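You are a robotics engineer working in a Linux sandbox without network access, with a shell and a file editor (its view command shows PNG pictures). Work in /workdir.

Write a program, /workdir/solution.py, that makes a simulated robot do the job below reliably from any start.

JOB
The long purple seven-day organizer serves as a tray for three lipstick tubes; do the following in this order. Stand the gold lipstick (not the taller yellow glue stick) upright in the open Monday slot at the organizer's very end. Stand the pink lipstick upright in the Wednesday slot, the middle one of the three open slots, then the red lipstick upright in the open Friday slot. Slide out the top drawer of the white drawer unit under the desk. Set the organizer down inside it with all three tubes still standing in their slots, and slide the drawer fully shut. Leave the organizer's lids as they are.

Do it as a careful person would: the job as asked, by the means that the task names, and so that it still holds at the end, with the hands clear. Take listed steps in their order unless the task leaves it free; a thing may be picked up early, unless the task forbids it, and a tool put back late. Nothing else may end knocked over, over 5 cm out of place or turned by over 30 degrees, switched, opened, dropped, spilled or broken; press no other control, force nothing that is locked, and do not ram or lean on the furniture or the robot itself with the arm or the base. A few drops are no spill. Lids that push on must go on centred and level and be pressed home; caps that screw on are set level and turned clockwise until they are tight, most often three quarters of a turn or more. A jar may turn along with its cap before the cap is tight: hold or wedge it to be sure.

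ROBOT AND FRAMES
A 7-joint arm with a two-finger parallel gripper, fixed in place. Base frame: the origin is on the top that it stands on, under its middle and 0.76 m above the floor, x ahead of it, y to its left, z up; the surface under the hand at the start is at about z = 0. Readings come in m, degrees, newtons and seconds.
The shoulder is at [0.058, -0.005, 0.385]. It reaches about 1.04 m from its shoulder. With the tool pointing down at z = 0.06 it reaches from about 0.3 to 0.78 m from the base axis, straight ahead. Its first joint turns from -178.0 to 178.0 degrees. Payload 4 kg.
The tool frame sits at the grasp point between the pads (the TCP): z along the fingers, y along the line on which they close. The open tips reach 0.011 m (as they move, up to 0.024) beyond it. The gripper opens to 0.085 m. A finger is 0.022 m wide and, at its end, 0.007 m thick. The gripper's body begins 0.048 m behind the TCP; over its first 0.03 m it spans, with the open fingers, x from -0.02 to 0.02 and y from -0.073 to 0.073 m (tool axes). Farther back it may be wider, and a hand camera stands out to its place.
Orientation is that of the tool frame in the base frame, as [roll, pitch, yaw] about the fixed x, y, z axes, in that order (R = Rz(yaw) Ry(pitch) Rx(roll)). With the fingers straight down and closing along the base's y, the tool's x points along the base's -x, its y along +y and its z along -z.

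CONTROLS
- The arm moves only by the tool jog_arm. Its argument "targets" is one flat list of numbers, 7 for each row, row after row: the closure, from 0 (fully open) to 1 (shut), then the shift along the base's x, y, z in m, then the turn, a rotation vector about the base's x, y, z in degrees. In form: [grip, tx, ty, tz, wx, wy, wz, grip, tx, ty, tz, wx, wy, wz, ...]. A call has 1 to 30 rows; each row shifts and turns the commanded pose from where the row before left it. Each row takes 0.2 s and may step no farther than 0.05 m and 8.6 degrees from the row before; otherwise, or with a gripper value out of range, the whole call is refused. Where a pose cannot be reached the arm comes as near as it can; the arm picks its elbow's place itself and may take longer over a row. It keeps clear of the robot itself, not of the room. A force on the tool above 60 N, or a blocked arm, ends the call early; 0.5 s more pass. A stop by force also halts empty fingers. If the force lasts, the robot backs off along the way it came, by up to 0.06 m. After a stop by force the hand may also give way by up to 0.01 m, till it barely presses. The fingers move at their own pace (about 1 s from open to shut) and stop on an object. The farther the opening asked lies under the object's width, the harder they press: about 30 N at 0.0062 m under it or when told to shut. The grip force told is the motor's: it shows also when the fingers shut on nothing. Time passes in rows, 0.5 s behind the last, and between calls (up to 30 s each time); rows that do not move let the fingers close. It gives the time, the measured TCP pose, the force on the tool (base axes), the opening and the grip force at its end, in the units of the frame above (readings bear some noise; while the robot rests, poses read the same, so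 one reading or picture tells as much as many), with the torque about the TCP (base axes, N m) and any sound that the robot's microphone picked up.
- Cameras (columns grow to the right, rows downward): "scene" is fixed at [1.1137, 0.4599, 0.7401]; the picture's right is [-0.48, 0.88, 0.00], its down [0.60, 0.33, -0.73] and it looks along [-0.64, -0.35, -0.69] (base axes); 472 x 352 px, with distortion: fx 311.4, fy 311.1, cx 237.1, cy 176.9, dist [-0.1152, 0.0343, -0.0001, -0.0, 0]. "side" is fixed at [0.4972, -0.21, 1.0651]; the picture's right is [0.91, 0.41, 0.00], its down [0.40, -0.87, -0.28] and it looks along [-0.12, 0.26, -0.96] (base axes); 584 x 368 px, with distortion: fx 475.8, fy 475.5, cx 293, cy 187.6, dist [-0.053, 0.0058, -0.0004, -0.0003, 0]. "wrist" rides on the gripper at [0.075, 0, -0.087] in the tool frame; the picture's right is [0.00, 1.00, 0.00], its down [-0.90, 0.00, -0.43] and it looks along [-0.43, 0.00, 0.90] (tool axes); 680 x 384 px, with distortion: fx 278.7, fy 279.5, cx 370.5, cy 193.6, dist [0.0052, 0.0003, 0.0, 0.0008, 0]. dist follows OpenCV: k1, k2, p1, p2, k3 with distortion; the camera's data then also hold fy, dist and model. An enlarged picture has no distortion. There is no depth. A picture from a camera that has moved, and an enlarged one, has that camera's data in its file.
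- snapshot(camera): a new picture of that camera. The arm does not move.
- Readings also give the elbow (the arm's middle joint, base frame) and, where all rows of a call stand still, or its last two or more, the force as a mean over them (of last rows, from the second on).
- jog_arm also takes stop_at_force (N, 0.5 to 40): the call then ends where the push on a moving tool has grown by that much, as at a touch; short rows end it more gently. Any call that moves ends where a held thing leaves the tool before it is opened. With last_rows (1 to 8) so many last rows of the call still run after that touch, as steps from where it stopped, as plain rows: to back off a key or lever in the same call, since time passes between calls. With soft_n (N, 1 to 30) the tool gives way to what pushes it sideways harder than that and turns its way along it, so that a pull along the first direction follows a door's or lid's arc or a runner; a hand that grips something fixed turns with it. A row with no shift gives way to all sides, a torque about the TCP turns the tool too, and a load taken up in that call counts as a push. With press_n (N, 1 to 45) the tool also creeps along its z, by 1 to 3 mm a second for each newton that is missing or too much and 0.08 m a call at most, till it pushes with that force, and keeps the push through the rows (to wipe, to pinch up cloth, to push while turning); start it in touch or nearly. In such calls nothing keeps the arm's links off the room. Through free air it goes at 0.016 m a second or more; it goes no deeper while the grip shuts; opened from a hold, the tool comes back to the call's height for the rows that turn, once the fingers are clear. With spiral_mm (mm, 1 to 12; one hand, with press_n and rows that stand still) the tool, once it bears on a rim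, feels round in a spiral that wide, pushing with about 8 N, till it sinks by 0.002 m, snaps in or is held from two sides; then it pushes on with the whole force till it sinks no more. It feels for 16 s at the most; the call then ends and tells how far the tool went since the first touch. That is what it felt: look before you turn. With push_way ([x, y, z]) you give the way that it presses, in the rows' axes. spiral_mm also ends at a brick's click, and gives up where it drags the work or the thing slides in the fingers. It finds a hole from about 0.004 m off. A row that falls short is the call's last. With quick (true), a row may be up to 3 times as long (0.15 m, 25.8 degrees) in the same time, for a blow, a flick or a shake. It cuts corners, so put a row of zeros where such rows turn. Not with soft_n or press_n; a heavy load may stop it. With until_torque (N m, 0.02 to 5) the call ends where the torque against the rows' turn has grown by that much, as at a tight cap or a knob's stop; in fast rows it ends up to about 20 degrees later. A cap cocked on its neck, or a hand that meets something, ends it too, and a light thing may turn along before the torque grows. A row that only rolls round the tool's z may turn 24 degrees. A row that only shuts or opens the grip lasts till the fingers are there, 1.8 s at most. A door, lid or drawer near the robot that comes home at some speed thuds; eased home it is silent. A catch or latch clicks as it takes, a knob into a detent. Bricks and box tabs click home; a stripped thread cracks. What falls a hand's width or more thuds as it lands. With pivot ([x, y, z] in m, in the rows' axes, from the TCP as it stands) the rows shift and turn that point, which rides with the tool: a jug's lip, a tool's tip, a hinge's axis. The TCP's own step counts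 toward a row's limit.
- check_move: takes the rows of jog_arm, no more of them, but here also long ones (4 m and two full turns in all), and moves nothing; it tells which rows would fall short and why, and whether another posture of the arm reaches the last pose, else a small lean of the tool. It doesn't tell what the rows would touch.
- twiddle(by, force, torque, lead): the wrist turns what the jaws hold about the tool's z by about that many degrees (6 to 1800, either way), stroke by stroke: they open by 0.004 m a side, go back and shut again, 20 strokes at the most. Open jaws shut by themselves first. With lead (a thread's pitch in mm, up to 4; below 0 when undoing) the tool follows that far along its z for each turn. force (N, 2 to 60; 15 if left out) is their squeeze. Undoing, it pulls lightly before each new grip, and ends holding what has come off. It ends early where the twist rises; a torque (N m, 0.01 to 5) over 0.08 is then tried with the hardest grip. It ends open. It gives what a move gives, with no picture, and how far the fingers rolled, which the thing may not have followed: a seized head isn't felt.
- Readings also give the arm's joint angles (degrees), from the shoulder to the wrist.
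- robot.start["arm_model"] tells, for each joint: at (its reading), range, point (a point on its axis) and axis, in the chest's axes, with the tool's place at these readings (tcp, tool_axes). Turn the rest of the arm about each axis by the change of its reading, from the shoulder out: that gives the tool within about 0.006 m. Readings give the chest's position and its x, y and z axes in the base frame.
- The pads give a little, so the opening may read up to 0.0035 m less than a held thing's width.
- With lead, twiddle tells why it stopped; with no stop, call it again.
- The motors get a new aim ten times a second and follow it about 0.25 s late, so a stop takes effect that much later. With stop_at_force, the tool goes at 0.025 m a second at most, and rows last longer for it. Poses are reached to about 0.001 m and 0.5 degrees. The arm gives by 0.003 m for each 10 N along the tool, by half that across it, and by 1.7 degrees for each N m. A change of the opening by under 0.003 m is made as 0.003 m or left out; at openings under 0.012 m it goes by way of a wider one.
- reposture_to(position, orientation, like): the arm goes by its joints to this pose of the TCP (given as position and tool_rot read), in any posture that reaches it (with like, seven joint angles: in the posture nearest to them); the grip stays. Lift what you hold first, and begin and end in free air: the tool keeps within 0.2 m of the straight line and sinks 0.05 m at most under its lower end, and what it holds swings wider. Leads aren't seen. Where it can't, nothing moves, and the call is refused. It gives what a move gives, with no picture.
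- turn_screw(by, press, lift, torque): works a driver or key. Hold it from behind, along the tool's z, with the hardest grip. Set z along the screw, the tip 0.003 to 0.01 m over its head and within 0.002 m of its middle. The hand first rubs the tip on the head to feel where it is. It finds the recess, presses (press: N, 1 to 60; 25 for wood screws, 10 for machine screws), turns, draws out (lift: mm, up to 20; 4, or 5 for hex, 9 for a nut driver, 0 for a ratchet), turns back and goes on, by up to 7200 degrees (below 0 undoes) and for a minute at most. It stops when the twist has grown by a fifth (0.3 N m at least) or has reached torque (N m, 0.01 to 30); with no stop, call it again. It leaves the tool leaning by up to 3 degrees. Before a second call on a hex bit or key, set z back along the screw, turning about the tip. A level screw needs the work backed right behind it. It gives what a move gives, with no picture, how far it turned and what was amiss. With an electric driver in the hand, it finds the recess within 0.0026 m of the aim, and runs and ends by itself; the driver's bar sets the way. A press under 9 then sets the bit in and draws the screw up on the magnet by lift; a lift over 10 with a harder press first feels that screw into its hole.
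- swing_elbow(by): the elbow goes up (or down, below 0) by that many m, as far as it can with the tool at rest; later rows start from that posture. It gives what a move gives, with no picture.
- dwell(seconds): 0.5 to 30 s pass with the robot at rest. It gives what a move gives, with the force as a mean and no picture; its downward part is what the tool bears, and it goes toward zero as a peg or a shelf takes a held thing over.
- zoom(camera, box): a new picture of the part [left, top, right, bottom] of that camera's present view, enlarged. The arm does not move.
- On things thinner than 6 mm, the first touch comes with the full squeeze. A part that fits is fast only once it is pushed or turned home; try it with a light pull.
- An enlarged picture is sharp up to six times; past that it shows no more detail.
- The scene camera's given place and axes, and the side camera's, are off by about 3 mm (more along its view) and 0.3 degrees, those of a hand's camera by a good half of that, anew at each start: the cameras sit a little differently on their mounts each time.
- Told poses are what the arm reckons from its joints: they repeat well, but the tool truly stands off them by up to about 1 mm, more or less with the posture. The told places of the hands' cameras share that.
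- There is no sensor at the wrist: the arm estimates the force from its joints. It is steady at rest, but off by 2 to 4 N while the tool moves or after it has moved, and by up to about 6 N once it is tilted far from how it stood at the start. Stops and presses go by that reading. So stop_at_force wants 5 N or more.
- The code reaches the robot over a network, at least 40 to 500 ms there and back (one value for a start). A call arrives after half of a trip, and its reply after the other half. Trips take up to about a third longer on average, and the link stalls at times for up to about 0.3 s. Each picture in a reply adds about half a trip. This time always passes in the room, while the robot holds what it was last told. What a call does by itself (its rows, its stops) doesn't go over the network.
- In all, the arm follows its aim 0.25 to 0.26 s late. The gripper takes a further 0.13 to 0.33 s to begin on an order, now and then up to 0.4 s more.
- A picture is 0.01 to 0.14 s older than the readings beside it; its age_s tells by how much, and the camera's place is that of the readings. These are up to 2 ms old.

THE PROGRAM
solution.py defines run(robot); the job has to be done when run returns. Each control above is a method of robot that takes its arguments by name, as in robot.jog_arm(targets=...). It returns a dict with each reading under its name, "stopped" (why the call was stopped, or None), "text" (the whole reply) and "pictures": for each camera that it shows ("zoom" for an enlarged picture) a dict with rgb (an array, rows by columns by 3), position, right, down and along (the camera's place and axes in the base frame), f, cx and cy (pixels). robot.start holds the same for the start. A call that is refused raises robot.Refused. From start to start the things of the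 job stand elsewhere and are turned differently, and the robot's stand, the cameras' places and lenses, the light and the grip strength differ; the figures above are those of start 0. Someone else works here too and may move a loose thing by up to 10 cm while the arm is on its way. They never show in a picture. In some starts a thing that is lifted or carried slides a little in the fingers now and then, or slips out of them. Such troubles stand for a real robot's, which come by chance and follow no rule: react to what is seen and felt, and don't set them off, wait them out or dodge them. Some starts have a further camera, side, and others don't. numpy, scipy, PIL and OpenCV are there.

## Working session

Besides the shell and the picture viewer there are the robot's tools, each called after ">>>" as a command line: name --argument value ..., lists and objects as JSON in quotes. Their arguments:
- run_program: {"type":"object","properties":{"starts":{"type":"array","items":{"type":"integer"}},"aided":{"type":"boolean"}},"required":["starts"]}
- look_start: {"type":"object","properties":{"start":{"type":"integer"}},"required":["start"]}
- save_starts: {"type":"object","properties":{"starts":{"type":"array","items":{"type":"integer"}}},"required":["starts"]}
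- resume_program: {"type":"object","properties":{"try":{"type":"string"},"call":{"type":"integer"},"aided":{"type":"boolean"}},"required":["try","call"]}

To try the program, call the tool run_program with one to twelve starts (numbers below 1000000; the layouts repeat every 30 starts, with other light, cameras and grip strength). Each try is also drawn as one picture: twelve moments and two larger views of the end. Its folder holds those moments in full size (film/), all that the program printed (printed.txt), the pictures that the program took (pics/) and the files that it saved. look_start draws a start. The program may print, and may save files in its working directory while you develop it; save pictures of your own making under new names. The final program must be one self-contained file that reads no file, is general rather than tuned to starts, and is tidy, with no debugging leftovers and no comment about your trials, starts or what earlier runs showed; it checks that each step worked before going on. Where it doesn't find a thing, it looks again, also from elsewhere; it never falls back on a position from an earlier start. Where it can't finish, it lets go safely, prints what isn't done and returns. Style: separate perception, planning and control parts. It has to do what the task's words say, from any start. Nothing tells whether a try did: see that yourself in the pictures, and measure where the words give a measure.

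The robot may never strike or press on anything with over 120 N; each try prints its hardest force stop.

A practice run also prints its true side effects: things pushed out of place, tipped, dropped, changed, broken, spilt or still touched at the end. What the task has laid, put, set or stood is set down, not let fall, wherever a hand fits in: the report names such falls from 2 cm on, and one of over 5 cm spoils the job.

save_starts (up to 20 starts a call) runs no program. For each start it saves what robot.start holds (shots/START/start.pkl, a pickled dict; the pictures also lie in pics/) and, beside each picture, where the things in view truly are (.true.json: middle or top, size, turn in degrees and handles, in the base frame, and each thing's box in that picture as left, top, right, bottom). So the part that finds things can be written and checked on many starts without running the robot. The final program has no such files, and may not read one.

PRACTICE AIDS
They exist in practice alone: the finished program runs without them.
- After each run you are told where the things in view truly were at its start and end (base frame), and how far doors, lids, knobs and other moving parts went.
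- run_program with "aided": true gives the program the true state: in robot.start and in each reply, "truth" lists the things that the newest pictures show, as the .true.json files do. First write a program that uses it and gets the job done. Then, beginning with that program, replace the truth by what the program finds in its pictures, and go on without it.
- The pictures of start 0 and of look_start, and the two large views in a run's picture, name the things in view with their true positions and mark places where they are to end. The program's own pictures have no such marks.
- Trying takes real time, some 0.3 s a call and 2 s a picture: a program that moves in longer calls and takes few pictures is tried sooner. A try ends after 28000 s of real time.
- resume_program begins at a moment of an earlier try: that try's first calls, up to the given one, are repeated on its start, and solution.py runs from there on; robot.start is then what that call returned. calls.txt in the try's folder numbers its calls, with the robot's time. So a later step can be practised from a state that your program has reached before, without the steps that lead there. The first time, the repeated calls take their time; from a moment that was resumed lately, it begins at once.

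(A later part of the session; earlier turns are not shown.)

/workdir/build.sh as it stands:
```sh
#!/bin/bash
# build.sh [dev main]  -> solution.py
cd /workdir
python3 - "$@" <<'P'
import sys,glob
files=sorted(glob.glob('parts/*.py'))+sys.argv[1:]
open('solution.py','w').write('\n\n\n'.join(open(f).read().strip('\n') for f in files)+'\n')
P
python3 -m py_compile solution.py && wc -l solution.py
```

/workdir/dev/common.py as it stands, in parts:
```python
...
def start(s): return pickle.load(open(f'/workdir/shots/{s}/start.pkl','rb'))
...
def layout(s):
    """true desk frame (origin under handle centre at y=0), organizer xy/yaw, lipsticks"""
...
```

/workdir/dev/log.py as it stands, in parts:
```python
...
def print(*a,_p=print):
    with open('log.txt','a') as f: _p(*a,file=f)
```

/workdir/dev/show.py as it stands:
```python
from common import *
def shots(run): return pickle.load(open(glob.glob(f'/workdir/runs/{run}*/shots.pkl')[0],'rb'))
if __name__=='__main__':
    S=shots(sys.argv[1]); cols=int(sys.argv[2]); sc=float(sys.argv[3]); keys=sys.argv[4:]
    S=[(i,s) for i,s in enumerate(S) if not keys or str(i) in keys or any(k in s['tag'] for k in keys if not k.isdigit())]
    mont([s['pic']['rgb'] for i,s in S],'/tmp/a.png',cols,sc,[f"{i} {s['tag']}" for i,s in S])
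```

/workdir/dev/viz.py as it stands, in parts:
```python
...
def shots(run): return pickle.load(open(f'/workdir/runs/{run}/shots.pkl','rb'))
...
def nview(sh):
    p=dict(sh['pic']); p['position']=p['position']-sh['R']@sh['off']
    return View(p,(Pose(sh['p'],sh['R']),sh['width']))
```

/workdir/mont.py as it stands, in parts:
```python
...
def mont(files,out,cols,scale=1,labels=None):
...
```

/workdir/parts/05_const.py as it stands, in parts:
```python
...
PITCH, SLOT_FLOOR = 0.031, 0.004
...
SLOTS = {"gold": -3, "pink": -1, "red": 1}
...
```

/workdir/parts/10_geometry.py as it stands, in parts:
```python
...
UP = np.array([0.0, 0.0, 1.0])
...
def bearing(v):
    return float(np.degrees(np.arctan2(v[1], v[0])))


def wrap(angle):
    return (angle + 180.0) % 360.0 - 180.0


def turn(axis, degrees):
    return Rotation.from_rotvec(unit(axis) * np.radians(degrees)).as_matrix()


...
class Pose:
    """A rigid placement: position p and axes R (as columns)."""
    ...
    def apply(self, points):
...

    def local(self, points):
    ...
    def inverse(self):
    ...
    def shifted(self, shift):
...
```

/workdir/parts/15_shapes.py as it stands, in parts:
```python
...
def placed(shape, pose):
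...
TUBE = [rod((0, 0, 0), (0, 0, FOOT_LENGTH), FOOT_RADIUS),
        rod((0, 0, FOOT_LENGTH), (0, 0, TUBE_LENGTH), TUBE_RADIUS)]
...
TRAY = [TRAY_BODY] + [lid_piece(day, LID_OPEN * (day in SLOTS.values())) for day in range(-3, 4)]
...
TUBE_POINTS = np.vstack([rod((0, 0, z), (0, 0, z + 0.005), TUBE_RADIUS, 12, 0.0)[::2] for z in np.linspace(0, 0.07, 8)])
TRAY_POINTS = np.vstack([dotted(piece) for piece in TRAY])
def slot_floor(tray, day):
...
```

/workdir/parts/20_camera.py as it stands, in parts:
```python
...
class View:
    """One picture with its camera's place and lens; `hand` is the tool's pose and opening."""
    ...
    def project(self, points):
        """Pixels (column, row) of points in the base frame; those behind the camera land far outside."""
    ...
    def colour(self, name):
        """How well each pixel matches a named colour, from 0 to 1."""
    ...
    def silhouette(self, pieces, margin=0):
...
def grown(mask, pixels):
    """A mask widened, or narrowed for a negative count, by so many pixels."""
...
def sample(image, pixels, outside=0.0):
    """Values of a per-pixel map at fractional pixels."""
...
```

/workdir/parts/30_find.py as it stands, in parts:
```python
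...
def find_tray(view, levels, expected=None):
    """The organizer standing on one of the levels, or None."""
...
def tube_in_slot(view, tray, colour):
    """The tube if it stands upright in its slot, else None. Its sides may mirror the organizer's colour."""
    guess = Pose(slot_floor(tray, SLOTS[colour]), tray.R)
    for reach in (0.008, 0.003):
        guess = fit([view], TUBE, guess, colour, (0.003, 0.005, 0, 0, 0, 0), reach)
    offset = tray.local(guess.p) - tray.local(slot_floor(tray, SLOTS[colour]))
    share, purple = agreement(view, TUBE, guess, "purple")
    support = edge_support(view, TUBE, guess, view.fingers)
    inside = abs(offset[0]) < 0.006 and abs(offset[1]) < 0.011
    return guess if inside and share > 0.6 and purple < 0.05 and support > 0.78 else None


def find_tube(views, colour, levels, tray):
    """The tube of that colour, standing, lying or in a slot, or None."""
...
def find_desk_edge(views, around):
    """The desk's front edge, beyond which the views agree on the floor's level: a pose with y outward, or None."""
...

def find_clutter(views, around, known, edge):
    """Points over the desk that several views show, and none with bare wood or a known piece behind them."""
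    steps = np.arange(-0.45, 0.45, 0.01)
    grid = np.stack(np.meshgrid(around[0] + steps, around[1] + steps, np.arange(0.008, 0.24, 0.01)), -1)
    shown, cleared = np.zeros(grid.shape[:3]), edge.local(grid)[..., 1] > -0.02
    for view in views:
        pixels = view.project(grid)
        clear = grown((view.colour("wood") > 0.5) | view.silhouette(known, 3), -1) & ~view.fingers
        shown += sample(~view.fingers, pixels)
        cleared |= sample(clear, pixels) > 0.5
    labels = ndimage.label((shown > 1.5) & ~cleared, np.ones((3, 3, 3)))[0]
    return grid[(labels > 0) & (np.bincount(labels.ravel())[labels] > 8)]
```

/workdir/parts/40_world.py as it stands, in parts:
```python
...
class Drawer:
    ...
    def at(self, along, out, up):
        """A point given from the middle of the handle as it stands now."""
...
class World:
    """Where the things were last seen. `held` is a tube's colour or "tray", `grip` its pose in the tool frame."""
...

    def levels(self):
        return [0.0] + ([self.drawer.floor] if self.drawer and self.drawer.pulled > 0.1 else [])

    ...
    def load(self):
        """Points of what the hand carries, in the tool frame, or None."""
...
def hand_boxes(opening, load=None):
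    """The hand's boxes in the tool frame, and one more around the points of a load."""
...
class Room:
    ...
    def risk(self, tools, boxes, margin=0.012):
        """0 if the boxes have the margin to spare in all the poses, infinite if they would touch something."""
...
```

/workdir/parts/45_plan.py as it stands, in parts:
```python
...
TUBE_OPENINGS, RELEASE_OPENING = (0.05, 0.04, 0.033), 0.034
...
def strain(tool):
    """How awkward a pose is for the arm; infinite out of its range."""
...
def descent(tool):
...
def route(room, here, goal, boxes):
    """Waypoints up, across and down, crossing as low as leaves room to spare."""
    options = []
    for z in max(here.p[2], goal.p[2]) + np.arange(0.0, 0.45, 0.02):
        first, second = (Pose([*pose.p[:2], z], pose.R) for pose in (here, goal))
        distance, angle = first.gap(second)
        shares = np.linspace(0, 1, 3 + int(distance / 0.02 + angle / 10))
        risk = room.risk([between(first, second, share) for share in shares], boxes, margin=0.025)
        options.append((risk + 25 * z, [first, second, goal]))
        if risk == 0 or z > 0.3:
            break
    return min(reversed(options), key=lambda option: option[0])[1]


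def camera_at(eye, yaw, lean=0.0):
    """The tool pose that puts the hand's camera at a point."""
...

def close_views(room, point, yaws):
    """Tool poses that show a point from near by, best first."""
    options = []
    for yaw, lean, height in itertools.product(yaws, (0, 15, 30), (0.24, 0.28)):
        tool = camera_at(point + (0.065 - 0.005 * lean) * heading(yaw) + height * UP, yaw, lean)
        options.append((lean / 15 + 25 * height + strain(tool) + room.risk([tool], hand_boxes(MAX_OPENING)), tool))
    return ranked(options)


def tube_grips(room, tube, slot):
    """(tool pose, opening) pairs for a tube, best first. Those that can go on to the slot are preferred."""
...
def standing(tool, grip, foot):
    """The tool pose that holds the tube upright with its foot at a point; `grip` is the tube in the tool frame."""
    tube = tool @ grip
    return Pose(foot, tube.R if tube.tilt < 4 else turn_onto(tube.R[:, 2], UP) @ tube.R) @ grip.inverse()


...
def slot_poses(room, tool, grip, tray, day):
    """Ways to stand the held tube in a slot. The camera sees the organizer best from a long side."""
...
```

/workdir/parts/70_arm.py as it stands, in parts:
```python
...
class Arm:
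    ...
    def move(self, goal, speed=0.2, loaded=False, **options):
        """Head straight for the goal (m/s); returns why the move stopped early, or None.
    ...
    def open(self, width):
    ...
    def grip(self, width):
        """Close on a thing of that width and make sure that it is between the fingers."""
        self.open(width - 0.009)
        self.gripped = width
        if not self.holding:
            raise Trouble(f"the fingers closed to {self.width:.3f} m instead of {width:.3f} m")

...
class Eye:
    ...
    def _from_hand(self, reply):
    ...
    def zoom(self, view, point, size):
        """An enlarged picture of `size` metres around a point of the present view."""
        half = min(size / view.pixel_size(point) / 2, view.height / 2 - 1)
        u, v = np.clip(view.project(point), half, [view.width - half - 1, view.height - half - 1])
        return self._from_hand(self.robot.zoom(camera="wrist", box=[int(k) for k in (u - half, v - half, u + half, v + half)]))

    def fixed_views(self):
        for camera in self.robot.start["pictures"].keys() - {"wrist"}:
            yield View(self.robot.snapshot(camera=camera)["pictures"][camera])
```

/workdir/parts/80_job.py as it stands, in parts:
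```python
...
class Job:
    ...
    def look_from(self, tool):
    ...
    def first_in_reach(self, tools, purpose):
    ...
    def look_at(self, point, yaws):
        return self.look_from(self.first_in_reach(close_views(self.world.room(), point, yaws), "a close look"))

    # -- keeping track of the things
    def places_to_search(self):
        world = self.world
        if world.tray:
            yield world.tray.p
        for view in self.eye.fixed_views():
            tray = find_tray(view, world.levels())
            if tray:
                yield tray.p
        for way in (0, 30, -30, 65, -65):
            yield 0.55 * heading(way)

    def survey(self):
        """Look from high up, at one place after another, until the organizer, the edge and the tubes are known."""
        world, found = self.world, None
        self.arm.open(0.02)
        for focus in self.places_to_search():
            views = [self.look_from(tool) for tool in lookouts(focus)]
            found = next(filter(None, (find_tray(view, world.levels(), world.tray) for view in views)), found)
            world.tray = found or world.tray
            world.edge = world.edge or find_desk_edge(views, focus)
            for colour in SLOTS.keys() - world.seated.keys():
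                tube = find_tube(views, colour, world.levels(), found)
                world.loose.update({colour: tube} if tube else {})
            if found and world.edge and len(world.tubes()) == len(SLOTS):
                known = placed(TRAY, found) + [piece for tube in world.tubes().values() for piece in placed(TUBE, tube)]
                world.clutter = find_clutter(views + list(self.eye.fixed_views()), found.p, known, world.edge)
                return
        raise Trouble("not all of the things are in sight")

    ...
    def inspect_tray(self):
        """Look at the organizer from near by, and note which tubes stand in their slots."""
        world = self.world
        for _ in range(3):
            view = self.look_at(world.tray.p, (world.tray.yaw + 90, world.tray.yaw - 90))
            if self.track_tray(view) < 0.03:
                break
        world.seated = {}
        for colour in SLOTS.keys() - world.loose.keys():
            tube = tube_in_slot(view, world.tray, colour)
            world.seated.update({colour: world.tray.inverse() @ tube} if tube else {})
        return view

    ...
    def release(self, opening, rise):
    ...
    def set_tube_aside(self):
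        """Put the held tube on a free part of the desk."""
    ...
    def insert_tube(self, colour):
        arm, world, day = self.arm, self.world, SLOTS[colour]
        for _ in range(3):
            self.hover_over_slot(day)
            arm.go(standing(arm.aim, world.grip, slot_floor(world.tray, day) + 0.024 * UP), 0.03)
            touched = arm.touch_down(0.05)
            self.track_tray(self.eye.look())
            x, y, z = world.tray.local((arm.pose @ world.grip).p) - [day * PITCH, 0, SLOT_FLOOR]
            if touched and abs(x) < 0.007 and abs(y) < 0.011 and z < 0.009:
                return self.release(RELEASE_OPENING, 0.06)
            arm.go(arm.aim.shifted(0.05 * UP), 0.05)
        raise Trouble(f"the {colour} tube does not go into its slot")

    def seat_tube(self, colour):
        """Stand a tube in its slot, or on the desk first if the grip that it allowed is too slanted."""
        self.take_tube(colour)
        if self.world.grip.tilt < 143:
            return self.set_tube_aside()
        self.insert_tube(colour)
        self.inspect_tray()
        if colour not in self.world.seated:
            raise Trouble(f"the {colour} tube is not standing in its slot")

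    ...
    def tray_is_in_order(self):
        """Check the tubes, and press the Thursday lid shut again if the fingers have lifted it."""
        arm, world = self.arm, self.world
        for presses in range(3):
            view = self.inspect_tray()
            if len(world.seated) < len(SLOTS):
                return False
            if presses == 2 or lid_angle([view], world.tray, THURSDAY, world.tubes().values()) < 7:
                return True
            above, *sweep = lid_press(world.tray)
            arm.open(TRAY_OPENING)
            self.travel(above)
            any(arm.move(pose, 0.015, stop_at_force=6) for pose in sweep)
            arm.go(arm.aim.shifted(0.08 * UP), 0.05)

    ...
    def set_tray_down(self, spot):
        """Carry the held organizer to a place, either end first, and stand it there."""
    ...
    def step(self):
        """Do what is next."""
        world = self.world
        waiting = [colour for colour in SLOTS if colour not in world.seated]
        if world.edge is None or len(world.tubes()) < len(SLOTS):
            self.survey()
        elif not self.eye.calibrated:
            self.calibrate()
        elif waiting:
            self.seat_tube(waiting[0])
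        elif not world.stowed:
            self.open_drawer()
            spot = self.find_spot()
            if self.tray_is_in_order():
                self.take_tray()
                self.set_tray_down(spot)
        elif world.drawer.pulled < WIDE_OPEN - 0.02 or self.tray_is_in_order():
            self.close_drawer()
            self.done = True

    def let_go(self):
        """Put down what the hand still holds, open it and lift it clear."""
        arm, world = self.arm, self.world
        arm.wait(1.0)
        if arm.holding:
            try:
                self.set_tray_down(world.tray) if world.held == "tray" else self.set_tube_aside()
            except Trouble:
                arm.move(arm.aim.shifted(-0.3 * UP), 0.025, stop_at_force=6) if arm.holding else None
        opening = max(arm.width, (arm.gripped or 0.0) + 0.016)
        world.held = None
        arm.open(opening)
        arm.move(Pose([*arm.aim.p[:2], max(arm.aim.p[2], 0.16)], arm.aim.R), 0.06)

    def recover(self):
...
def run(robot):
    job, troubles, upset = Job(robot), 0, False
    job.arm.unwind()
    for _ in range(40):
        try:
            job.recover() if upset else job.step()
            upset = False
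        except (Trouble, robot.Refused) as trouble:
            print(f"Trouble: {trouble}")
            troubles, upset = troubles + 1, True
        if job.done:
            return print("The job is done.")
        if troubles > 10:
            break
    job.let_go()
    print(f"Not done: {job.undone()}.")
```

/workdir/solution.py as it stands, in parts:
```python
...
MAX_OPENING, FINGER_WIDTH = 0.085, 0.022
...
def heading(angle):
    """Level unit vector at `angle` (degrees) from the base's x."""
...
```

View /tmp/a.png

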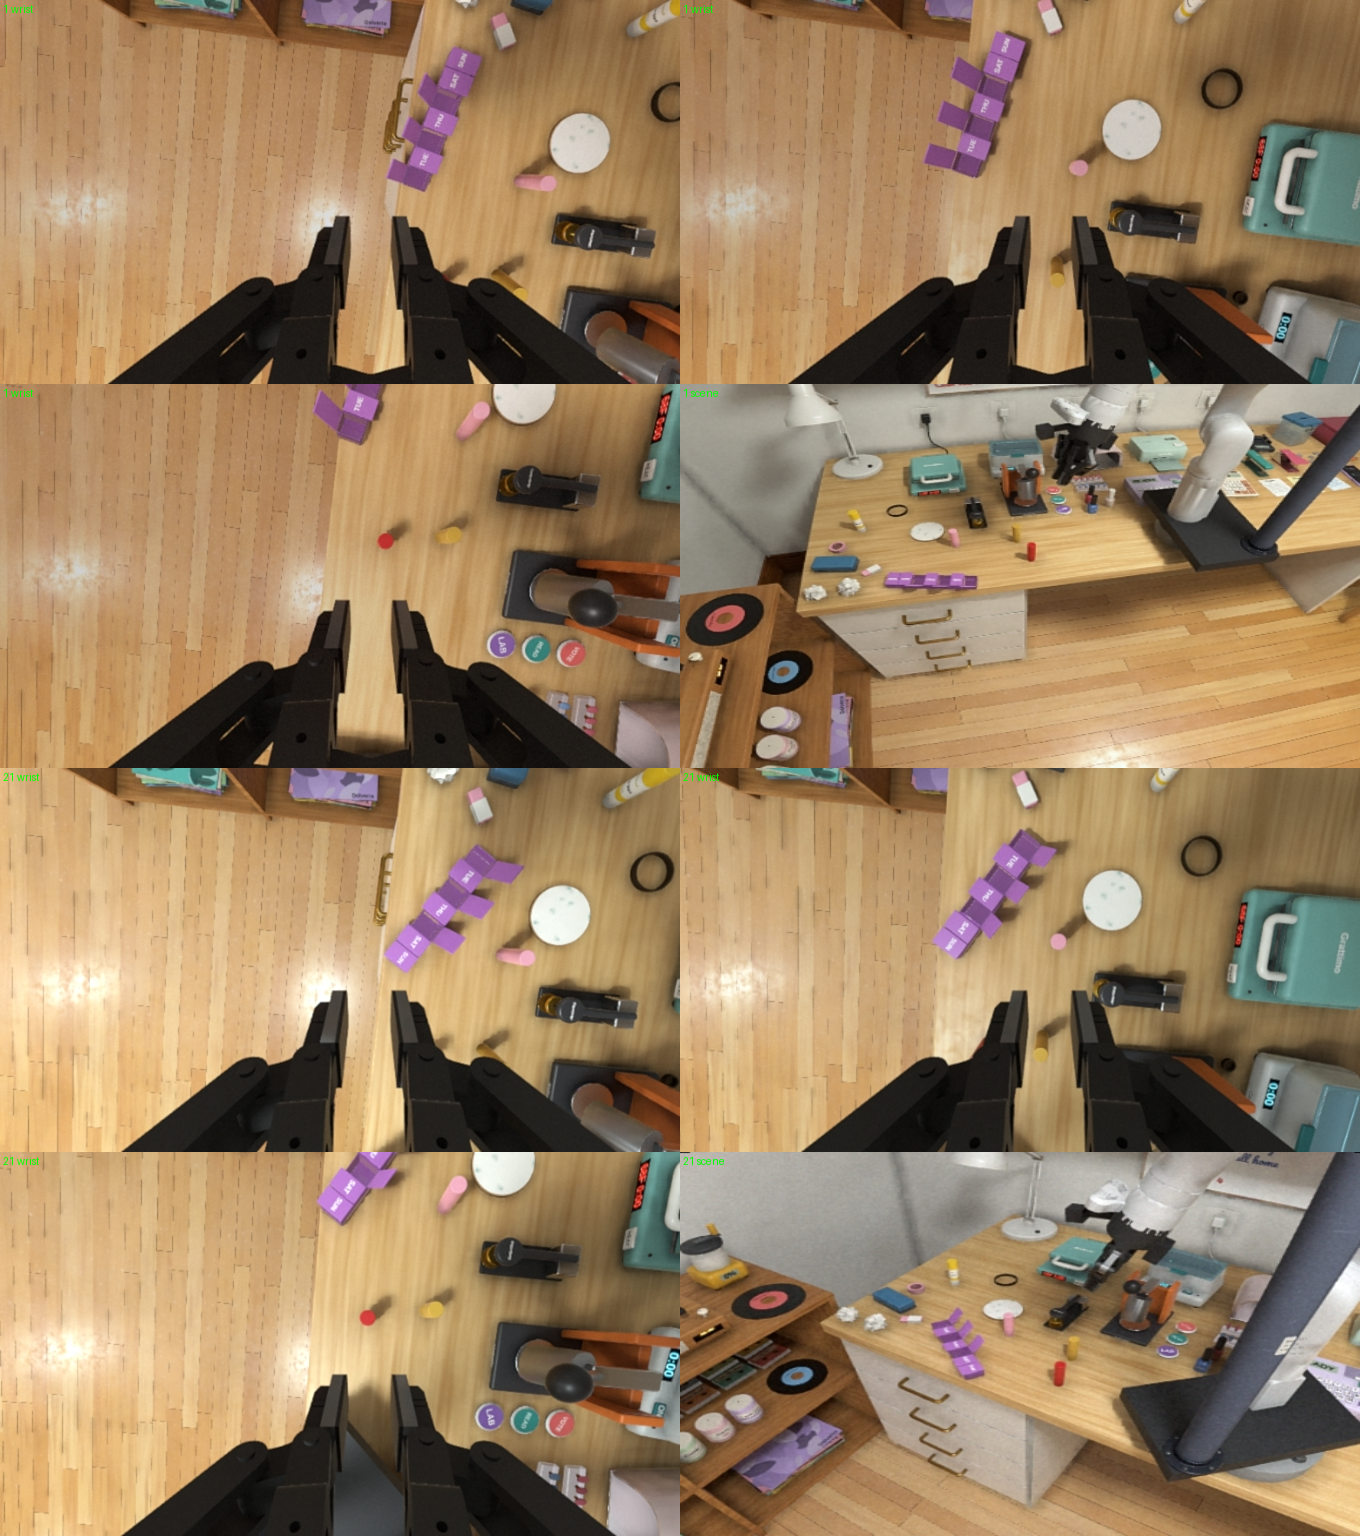

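```bash
cd /workdir && python3 - <<'P'
import re
s=open('parts/30_find.py').read()
i=s.index('def find_clutter')
s=s[:i]+'''def find_clutter(views, around, known, edge):
    """Points of other things on the desk: several views show them, none with bare wood or a known piece behind."""
    steps = np.arange(-0.45, 0.45, 0.01)
    grid = np.stack(np.meshgrid(around[0] + steps, around[1] + steps, np.arange(0.008, 0.24, 0.01)), -1)
    shown, cleared = np.zeros(grid.shape[:3]), edge.local(grid)[..., 1] > -0.02
    for view in views:
        pixels = view.project(grid)
        clear = grown((view.colour("wood") > 0.5) | view.silhouette(known, 3), -1) & ~view.fingers
        shown += sample(~view.fingers, pixels)
        cleared |= sample(clear, pixels) > 0.5
    filled = (shown > 1.5) & ~cleared
    filled[..., 0] = grown(grown(filled[..., 0], -1), 1)
    for layer in range(1, filled.shape[2]):
        filled[..., layer] &= grown(filled[..., layer - 1], 1)
    return grid[filled]
'''
open('parts/30_find.py','w').write(s)
P
cat > dev/h1.py <<'P'
from viz import *
ims=[];lab=[]
for r in sorted(glob.glob(f'/workdir/runs/{sys.argv[1]}_*')):
    run=os.path.basename(r); s=int(run.split('start')[1]); S=pickle.load(open(r+'/shots.pkl','rb')); Y=layout(s)
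    V=[nview(x) for x in S if x['tag']=='wrist']; F=[View(x['pic']) for x in S if x['tag']!='wrist']
    T=next(filter(None,(find_tray(v,[0.0]) for v in V)),None); E=find_desk_edge(V[:3],S[0]['focus'])
    tubes={n:Pose(p) for n,p in Y['tubes'].items()}
    known=placed(TRAY,T)+[p for t in tubes.values() if t for p in placed(TUBE,t)]
    for FF in (F,F[:1]):
        C=find_clutter(V+FF,T.p,known,E)
        W=World(); W.tray=T; W.edge=E; W.loose=dict(tubes); W.clutter=C; out=[]
        for n,d in SLOTS.items():
            room=W.room(n); G=tube_grips(room,W.loose[n],slot_floor(W.tray,d))
            tool,op=G[0]; grip=tool.inverse()@W.loose.pop(n)
            t2=slot_poses(room,tool,grip,W.tray,d)[0]
            R=route(room,tool.shifted(0.03*UP),t2.shifted(0.09*UP),hand_boxes(0.0216,grip.apply(TUBE_POINTS)))
            out.append(f"r{tool.roll:.0f} l{180-tool.tilt:.0f} o{op} k{room.risk(descent(tool),hand_boxes(op)):.1f} > r{t2.roll:.0f} y{wrap(t2.yaw-W.tray.yaw):.0f} k{room.risk(descent(t2),hand_boxes(0.034)):.1f} z{R[0].p[2]:.2f}")
            W.seated[n]=Pose([d*PITCH,0,SLOT_FLOOR])
        print(s,len(FF),' | '.join(out))
        D=Pose(Y['origin'],turn(UP,bearing(Y['along']))); L=D.local(C)
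        im=np.zeros((60,90),np.float32)
        for x,y,z in L:
            i,j=int((0.16-y)*100),int((x+0.55)*100)
            if 0<=i<60 and 0<=j<90: im[i,j]=max(im[i,j],z)
        col=cv2.applyColorMap((im/0.24*255).astype(np.uint8),cv2.COLORMAP_JET)[...,::-1].copy(); col[im==0]=0
        for p in list(Y['tubes'].values())+list(T.apply(TRAY_POINTS[::20])):
            x,y,z=D.local(p); col[int((0.16-y)*100),int((x+0.55)*100)]=255
        ims.append(cv2.resize(col,None,fx=4,fy=4,interpolation=cv2.INTER_NEAREST)); lab.append(f'{s} {len(C)} {len(FF)}')
mont(ims,'/tmp/a.png',4,1,lab)
P
cd dev && time python3 h1.py 010
```

```text
1 2 r21 l15 o0.05 k0.0 > r65 y88 k0.0 z0.15 | r5 l0 o0.05 k0.0 > r67 y88 k1.9 z0.15 | r-5 l0 o0.05 k0.0 > r69 y88 k1.9 z0.17
1 1 r36 l15 o0.05 k0.0 > r65 y88 k0.0 z0.17 | r5 l0 o0.05 k0.0 > r67 y88 k1.9 z0.15 | r-5 l0 o0.05 k0.0 > r69 y88 k1.9 z0.17
14 2 r36 l15 o0.05 k0.0 > r65 y94 k0.0 z0.17 | r6 l0 o0.05 k0.0 > r68 y94 k1.9 z0.15 | r-5 l0 o0.05 k0.0 > r70 y94 k1.9 z0.17
14 1 r51 l15 o0.05 k0.4 > r65 y94 k0.0 z0.17 | r6 l0 o0.05 k0.0 > r68 y94 k1.9 z0.15 | r-5 l0 o0.05 k0.0 > r70 y94 k1.9 z0.17
17 2 r7 l0 o0.05 k0.0 > r81 y82 k0.0 z0.15 | r6 l0 o0.05 k0.0 > r81 y82 k1.9 z0.15 | r-5 l0 o0.05 k0.0 > r81 y82 k1.9 z0.17
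17 1 r37 l0 o0.05 k0.0 > r81 y82 k0.0 z0.15 | r6 l0 o0.05 k0.0 > r81 y82 k1.9 z0.15 | r-5 l0 o0.05 k0.0 > r81 y82 k1.9 z0.17
21 2 r7 l0 o0.05 k0.0 > r75 y-72 k4.3 z0.25 | r-9 l0 o0.05 k0.0 > r57 y-87 k1.9 z0.15 | r-6 l0 o0.05 k0.0 > r53 y-87 k1.9 z0.15
21 1 r7 l0 o0.05 k0.0 > r-120 y93 k4.8 z0.17 | r-9 l0 o0.05 k0.0 > r87 y-57 k1.7 z0.17 | r-6 l0 o0.05 k0.0 > r53 y-87 k1.9 z0.15
23 2 r6 l0 o0.05 k0.0 > r80 y90 k0.0 z0.19 | r5 l0 o0.05 k0.0 > r81 y90 k1.9 z0.15 | r-5 l0 o0.05 k0.0 > r82 y90 k1.9 z0.17
23 1 r6 l0 o0.05 k0.0 > r80 y90 k0.0 z0.19 | r-25 l0 o0.05 k0.0 > r81 y90 k1.9 z0.15 | r-5 l0 o0.05 k0.0 > r82 y90 k1.9 z0.17
25 2 r7 l0 o0.05 k0.0 > r-75 y-90 k0.0 z0.15 | r6 l0 o0.05 k0.0 > r-76 y-90 k1.9 z0.15 | r-6 l0 o0.05 k0.0 > r-78 y-90 k1.9 z0.17
25 1 r7 l0 o0.05 k0.0 > r-75 y-90 k0.0 z0.15 | r6 l0 o0.05 k0.0 > r-76 y-90 k1.9 z0.15 | r-6 l0 o0.05 k0.0 > r-78 y-90 k1.9 z0.17
6 2 r51 l0 o0.05 k0.0 > r-24 y92 k0.0 z0.15 | r5 l0 o0.05 k0.0 > r-20 y92 k1.9 z0.15 | r-5 l0 o0.05 k0.0 > r-15 y92 k1.9 z0.15
6 1 r51 l0 o0.05 k0.0 > r-24 y92 k0.0 z0.15 | r5 l0 o0.05 k0.0 > r-20 y92 k1.9 z0.15 | r-5 l0 o0.05 k0.0 > r-15 y92 k1.9 z0.15
8 2 r6 l0 o0.05 k0.0 > r4 y96 k0.0 z0.15 | r-24 l0 o0.05 k0.0 > r11 y96 k1.9 z0.15 | r-5 l0 o0.05 k0.0 > r18 y96 k1.9 z0.15
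8 1 r6 l0 o0.05 k0.0 > r4 y96 k0.0 z0.15 | r-24 l0 o0.05 k0.0 > r11 y96 k1.9 z0.15 | r-5 l0 o0.05 k0.0 > r18 y96 k1.9 z0.15
real	0m40.954s
user	0m40.749s
sys	0m0.292s
```

View /tmp/a.png

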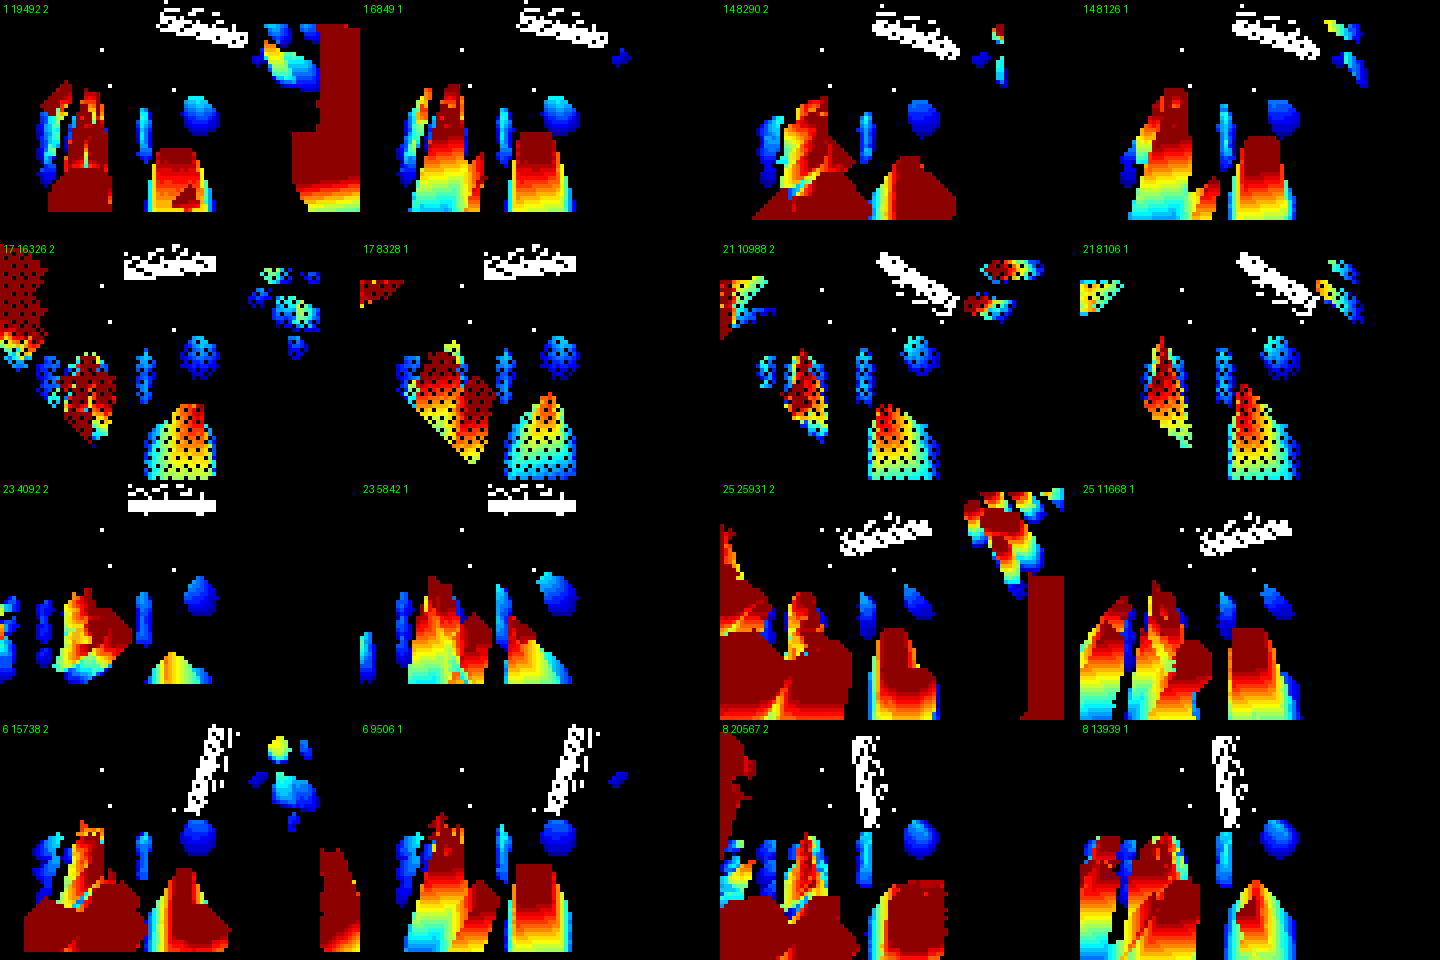

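```bash
cd /workdir && python3 - <<'P'
def rep(f,a,b):
    s=open(f).read(); assert s.count(a)==1,(f,a,s.count(a)); open(f,'w').write(s.replace(a,b))
f='parts/45_plan.py'
rep(f,'''        options.append((risk + 25 * z, [first, second, goal]))
''','''        options.append((risk + 25 * z, [first] * (z > here.p[2] + 0.003) + [second] * (z > goal.p[2] + 0.003) + [goal]))
''')
rep(f,'''def close_views(room, point, yaws):
    """Tool poses that show a point from near by, best first."""
    options = []
    for yaw, lean, height in itertools.product(yaws, (0, 15, 30), (0.24, 0.28)):
        tool = camera_at(point + (0.065 - 0.005 * lean) * heading(yaw) + height * UP, yaw, lean)
        options.append((lean / 15 + 25 * height + strain(tool) + room.risk([tool], hand_boxes(MAX_OPENING)), tool))
''','''def close_views(room, here, point, yaws):
    """Tool poses that show a point from near by, best first."""
    options = []
    for yaw, lean, height in itertools.product(yaws, (0, 15, 30), (0.24, 0.28)):
        tool = camera_at(point + (0.065 - 0.005 * lean) * heading(yaw) + height * UP, yaw, lean)
        effort = lean / 15 + 25 * height + abs(tool.roll - here.roll) / 120 + strain(tool)
        options.append((effort + room.risk([tool], hand_boxes(MAX_OPENING)), tool))
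''')
rep(f,'tube.tilt < 4 else','tube.tilt < 7 else')
f='parts/15_shapes.py'
open(f,'a').write('''

def slot_offset(tray, colour, tube):
    """Where a tube's foot is, seen from the middle of its slot's floor."""
    return tray.local(tube.p) - [SLOTS[colour] * PITCH, 0, SLOT_FLOOR]


def foot_in_slot(tray, colour, tube):
    return bool(np.all(np.abs(slot_offset(tray, colour, tube)) < [0.007, 0.011, 0.009]))
''')
s=open(f).read()
s=s.replace('''def slot_offset(tray, colour, tube):
    """Where a tube's foot is, seen from the middle of its slot's floor."""
    return tray.local(tube.p) - [SLOTS[colour] * PITCH, 0, SLOT_FLOOR]


def foot_in_slot(tray, colour, tube):
    return bool(np.all(np.abs(slot_offset(tray, colour, tube)) < [0.007, 0.011, 0.009]))
''','''def foot_in_slot(tray, colour, tube):
    offset = tray.local(tube.p) - [SLOTS[colour] * PITCH, 0, SLOT_FLOOR]
    return bool(np.all(np.abs(offset) < [0.007, 0.011, 0.009]))
''')
open(f,'w').write(s)
f='parts/30_find.py'
rep(f,'''    offset = tray.local(guess.p) - tray.local(slot_floor(tray, SLOTS[colour]))
''','')
rep(f,'''    inside = abs(offset[0]) < 0.006 and abs(offset[1]) < 0.011
    return guess if inside and share''','''    return guess if foot_in_slot(tray, colour, guess) and share''')
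f='parts/40_world.py'
rep(f,'''    def levels(self):''','''    def note_tube(self, colour, tube):
        """Keep a tube's pose, as seated if it stands upright in its slot."""
        self.loose.pop(colour, None)
        if self.tray and tube.tilt < 8 and foot_in_slot(self.tray, colour, tube):
            self.seated[colour] = self.tray.inverse() @ tube
        else:
            self.loose[colour] = tube

    def levels(self):''')
f='parts/70_arm.py'
rep(f,'self.open(width - 0.009)','self.open(width - 0.012)')
rep(f,'''        return self._from_hand(self.robot.zoom(camera="wrist", box=[int(k) for k in (u - half, v - half, u + half, v + half)]))
''','''        corners = [int(pixel) for pixel in (u - half, v - half, u + half, v + half)]
        return self._from_hand(self.robot.zoom(camera="wrist", box=corners))
''')
rep(f,'''        for camera in self.robot.start["pictures"].keys() - {"wrist"}:''','''        for camera in sorted(self.robot.start["pictures"].keys() - {"wrist"}):''')
f='parts/80_job.py'
rep(f,'''        return self.look_from(self.first_in_reach(close_views(self.world.room(), point, yaws), "a close look"))
''','''        tools = close_views(self.world.room(), self.arm.aim, point, yaws)
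        return self.look_from(self.first_in_reach(tools, "a close look"))
''')
rep(f,'''            yield world.tray.p
        for view''','''            yield world.tray.p
        if world.drawer:
            yield world.drawer.at(0, -0.15, 0)
        for view''')
rep(f,'''            for colour in SLOTS.keys() - world.seated.keys():
                tube = find_tube(views, colour, world.levels(), found)
                world.loose.update({colour: tube} if tube else {})
''','''            for colour in world.waiting():
                tube = find_tube(views, colour, world.levels(), found)
                if tube:
                    world.note_tube(colour, tube)
''')
rep(f,'''        for colour in SLOTS.keys() - world.loose.keys():
            tube = tube_in_slot(view, world.tray, colour)
            world.seated.update({colour: world.tray.inverse() @ tube} if tube else {})
''','''        for colour in SLOTS:
            tube = colour not in world.loose and tube_in_slot(view, world.tray, colour)
            if tube:
                world.note_tube(colour, tube)
''')
rep(f,'''            x, y, z = world.tray.local((arm.pose @ world.grip).p) - [day * PITCH, 0, SLOT_FLOOR]
            if touched and abs(x) < 0.007 and abs(y) < 0.011 and z < 0.009:
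                return self.release(RELEASE_OPENING, 0.06)
''','''            if touched and foot_in_slot(world.tray, colour, arm.pose @ world.grip):
                self.release(RELEASE_OPENING, 0.06)
                return
''')
rep(f,'''            return self.set_tube_aside()
        self.insert_tube''','''            self.set_tube_aside()
            return
        self.insert_tube''')
rep(f,'''            any(arm.move(pose, 0.015, stop_at_force=6) for pose in sweep)
''','''            for pose in sweep:
                if arm.move(pose, 0.015, stop_at_force=6):
                    break
''')
rep(f,'''        waiting = [colour for colour in SLOTS if colour not in world.seated]
''','')
rep(f,'''        elif waiting:
            self.seat_tube(waiting[0])''','''        elif world.waiting():
            self.seat_tube(world.waiting()[0])''')
rep(f,'''                self.set_tray_down(world.tray) if world.held == "tray" else self.set_tube_aside()
            except Trouble:
                arm.move(arm.aim.shifted(-0.3 * UP), 0.025, stop_at_force=6) if arm.holding else None
''','''                if world.held == "tray":
                    self.set_tray_down(world.tray)
                else:
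                    self.set_tube_aside()
            except Trouble:
                if arm.holding:
                    arm.move(arm.aim.shifted(-0.3 * UP), 0.025, stop_at_force=6)
''')
rep(f,'''for colour in SLOTS if colour not in world.seated]
        steps +=''','''for colour in world.waiting()]
        steps +=''')
rep(f,'''            job.recover() if upset else job.step()
''','''            if upset:
                job.recover()
            else:
                job.step()
''')
rep(f,'''            return print("The job is done.")
''','''            print("The job is done.")
            return
''')
f='parts/40_world.py'
rep(f,'''    def note_tube(''','''    def waiting(self):
        """The colours of the tubes that are still to be stood in their slots, in the job's order."""
        return [colour for colour in SLOTS if colour not in self.seated]

    def note_tube(''')
P
./build.sh && awk 'length>120' solution.py | wc -l
```

```text
1551 solution.py
0
```

>>> run_program --starts '[1]'

```text
start 1: the program crashed; ended at 8 s after 3 calls; force stops 0; side effects: none; picture: runs/011_start1/film.png
truly, at the start (base frame, m): lipstick middle [0.49, -0.05, 0.033], turned 0.0 degrees; pill organizer Monday cell top [0.632, 0.11, 0.004], turned -13.0 degrees; lipstick middle [0.65, -0.06, 0.033], turned 0.0 degrees; pill organizer Wednesday cell top [0.693, 0.096, 0.004], turned -13.0 degrees; lipstick middle [0.47, 0.04, 0.033], turned 0.0 degrees; pill organizer Friday cell top [0.753, 0.082, 0.004], turned -13.0 degrees; desk top drawer middle [0.765, -0.13, -0.171], slid to 0.0 (shut 0.0, open 0.447); pill organizer middle [0.723, 0.089, 0.01], turned -13.0 degrees; badge press lever middle [0.43, -0.207, 0.117], turned to -0.0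 degrees (shut 0.0, open 21.0); seal embosser lever middle [0.58, -0.168, 0.046], turned to -0.0 degrees (shut 0.0, open 7.0); badge press middle [0.43, -0.25, 0.07], turned 180.0 degrees; lipstick cap middle [0.49, -0.05, 0.052], turned 0.0 degrees; seal embosser middle [0.58, -0.19, 0.02], turned 180.0 degrees; lipstick cap middle [0.65, -0.06, 0.052], turned 0.0 degrees; heat press start button middle [0.625, -0.338, 0.017], slid to -0.0 (shut 0.0, open 0.002); silver ring middle [0.47, -0.365, 0.004], turned -180.0 degrees
truly, at the end (base frame, m): lipstick middle [0.49, -0.05, 0.033], turned 0.0 degrees; pill organizer Monday cell top [0.632, 0.11, 0.004], turned -13.0 degrees; lipstick middle [0.65, -0.06, 0.033], turned 0.0 degrees; pill organizer Wednesday cell top [0.693, 0.096, 0.004], turned -13.0 degrees; lipstick middle [0.47, 0.04, 0.033], turned 0.0 degrees; pill organizer Friday cell top [0.753, 0.082, 0.004], turned -13.0 degrees; desk top drawer middle [0.765, -0.13, -0.171], slid to 0.0 (shut 0.0, open 0.447); pill organizer middle [0.723, 0.089, 0.01], turned -13.0 degrees; badge press lever middle [0.43, -0.207, 0.117], turned to -0.0 degrees (shut 0.0, open 21.0); seal embosser lever middle [0.58, -0.168, 0.046], turned to -0.0 degrees (shut 0.0, open 7.0); badge press middle [0.43, -0.25, 0.07], turned 180.0 degrees; lipstick cap middle [0.49, -0.05, 0.052], turned 0.0 degrees; seal embosser middle [0.58, -0.19, 0.02], turned 180.0 degrees; lipstick cap middle [0.65, -0.06, 0.052], turned 0.0 degrees; heat press start button middle [0.625, -0.338, 0.017], slid to -0.0 (shut 0.0, open 0.002); silver ring middle [0.47, -0.365, 0.004], turned -180.0 degrees
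truly, parts that move: desk top drawer slides from 0 (shut) to 447 (open) mm: 0 at the start, 0 to 0 on the way, 0 at the end; badge press lever turns from 0 (shut) to 21 (open) degrees: -0 at the start, -0 to -0 on the way, -0 at the end; seal embosser lever turns from 0 (shut) to 7 (open) degrees: -0 at the start, -0 to -0 on the way, -0 at the end; heat press start button slides from 0 (shut) to 2 (open) mm: -0 at the start, -0 to -0 on the way, -0 at the end
Traceback (most recent call last):
  File "solution.py", line 1540, in run
    job.step()
    ~~~~~~~~^^
  File "solution.py", line 1482, in step
    self.survey()
    ~~~~~~~~~~~^^
  File "solution.py", line 1186, in survey
    views = [self.look_from(tool) for tool in lookouts(focus)]
             ~~~~~~~~~~~~~~^^^^^^
  File "solution.py", line 1153, in look_from
    self.travel(tool)
    ~~~~~~~~~~~^^^^^^
  File "solution.py", line 1149, in travel
    for pose in route(self.world.room(), self.arm.aim, goal, boxes):
                ~~~~~^^^^^^^^^^^^^^^^^^^^^^^^^^^^^^^^^^^^^^^^^^^^^^
  File "solution.py", line 853, in route
    options.append((risk + 25 * z, [first] * (z > here.p[2] + 0.003) + [second] * (z > goal.p[2] + 0.003) + [goal]))
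                                   ~~~~~~~~^~~~~~~~~~~~~~~~~~~~~~~~~
TypeError: can't multiply sequence by non-int of type 'numpy.bool'
```

```bash
cd /workdir && python3 - <<'P'
def rep(f,a,b):
    s=open(f).read(); assert s.count(a)==1,(f,a,s.count(a)); open(f,'w').write(s.replace(a,b))
f='parts/45_plan.py'
rep(f,'''        options.append((risk + 25 * z, [first] * (z > here.p[2] + 0.003) + [second] * (z > goal.p[2] + 0.003) + [goal]))
''','''        corners = [corner for corner, end in ((first, here), (second, goal)) if z > end.p[2] + 0.003]
        options.append((risk + 25 * z, corners + [goal]))
''')
P
./build.sh dev/wrap.py
```

```text
1600 solution.py
```

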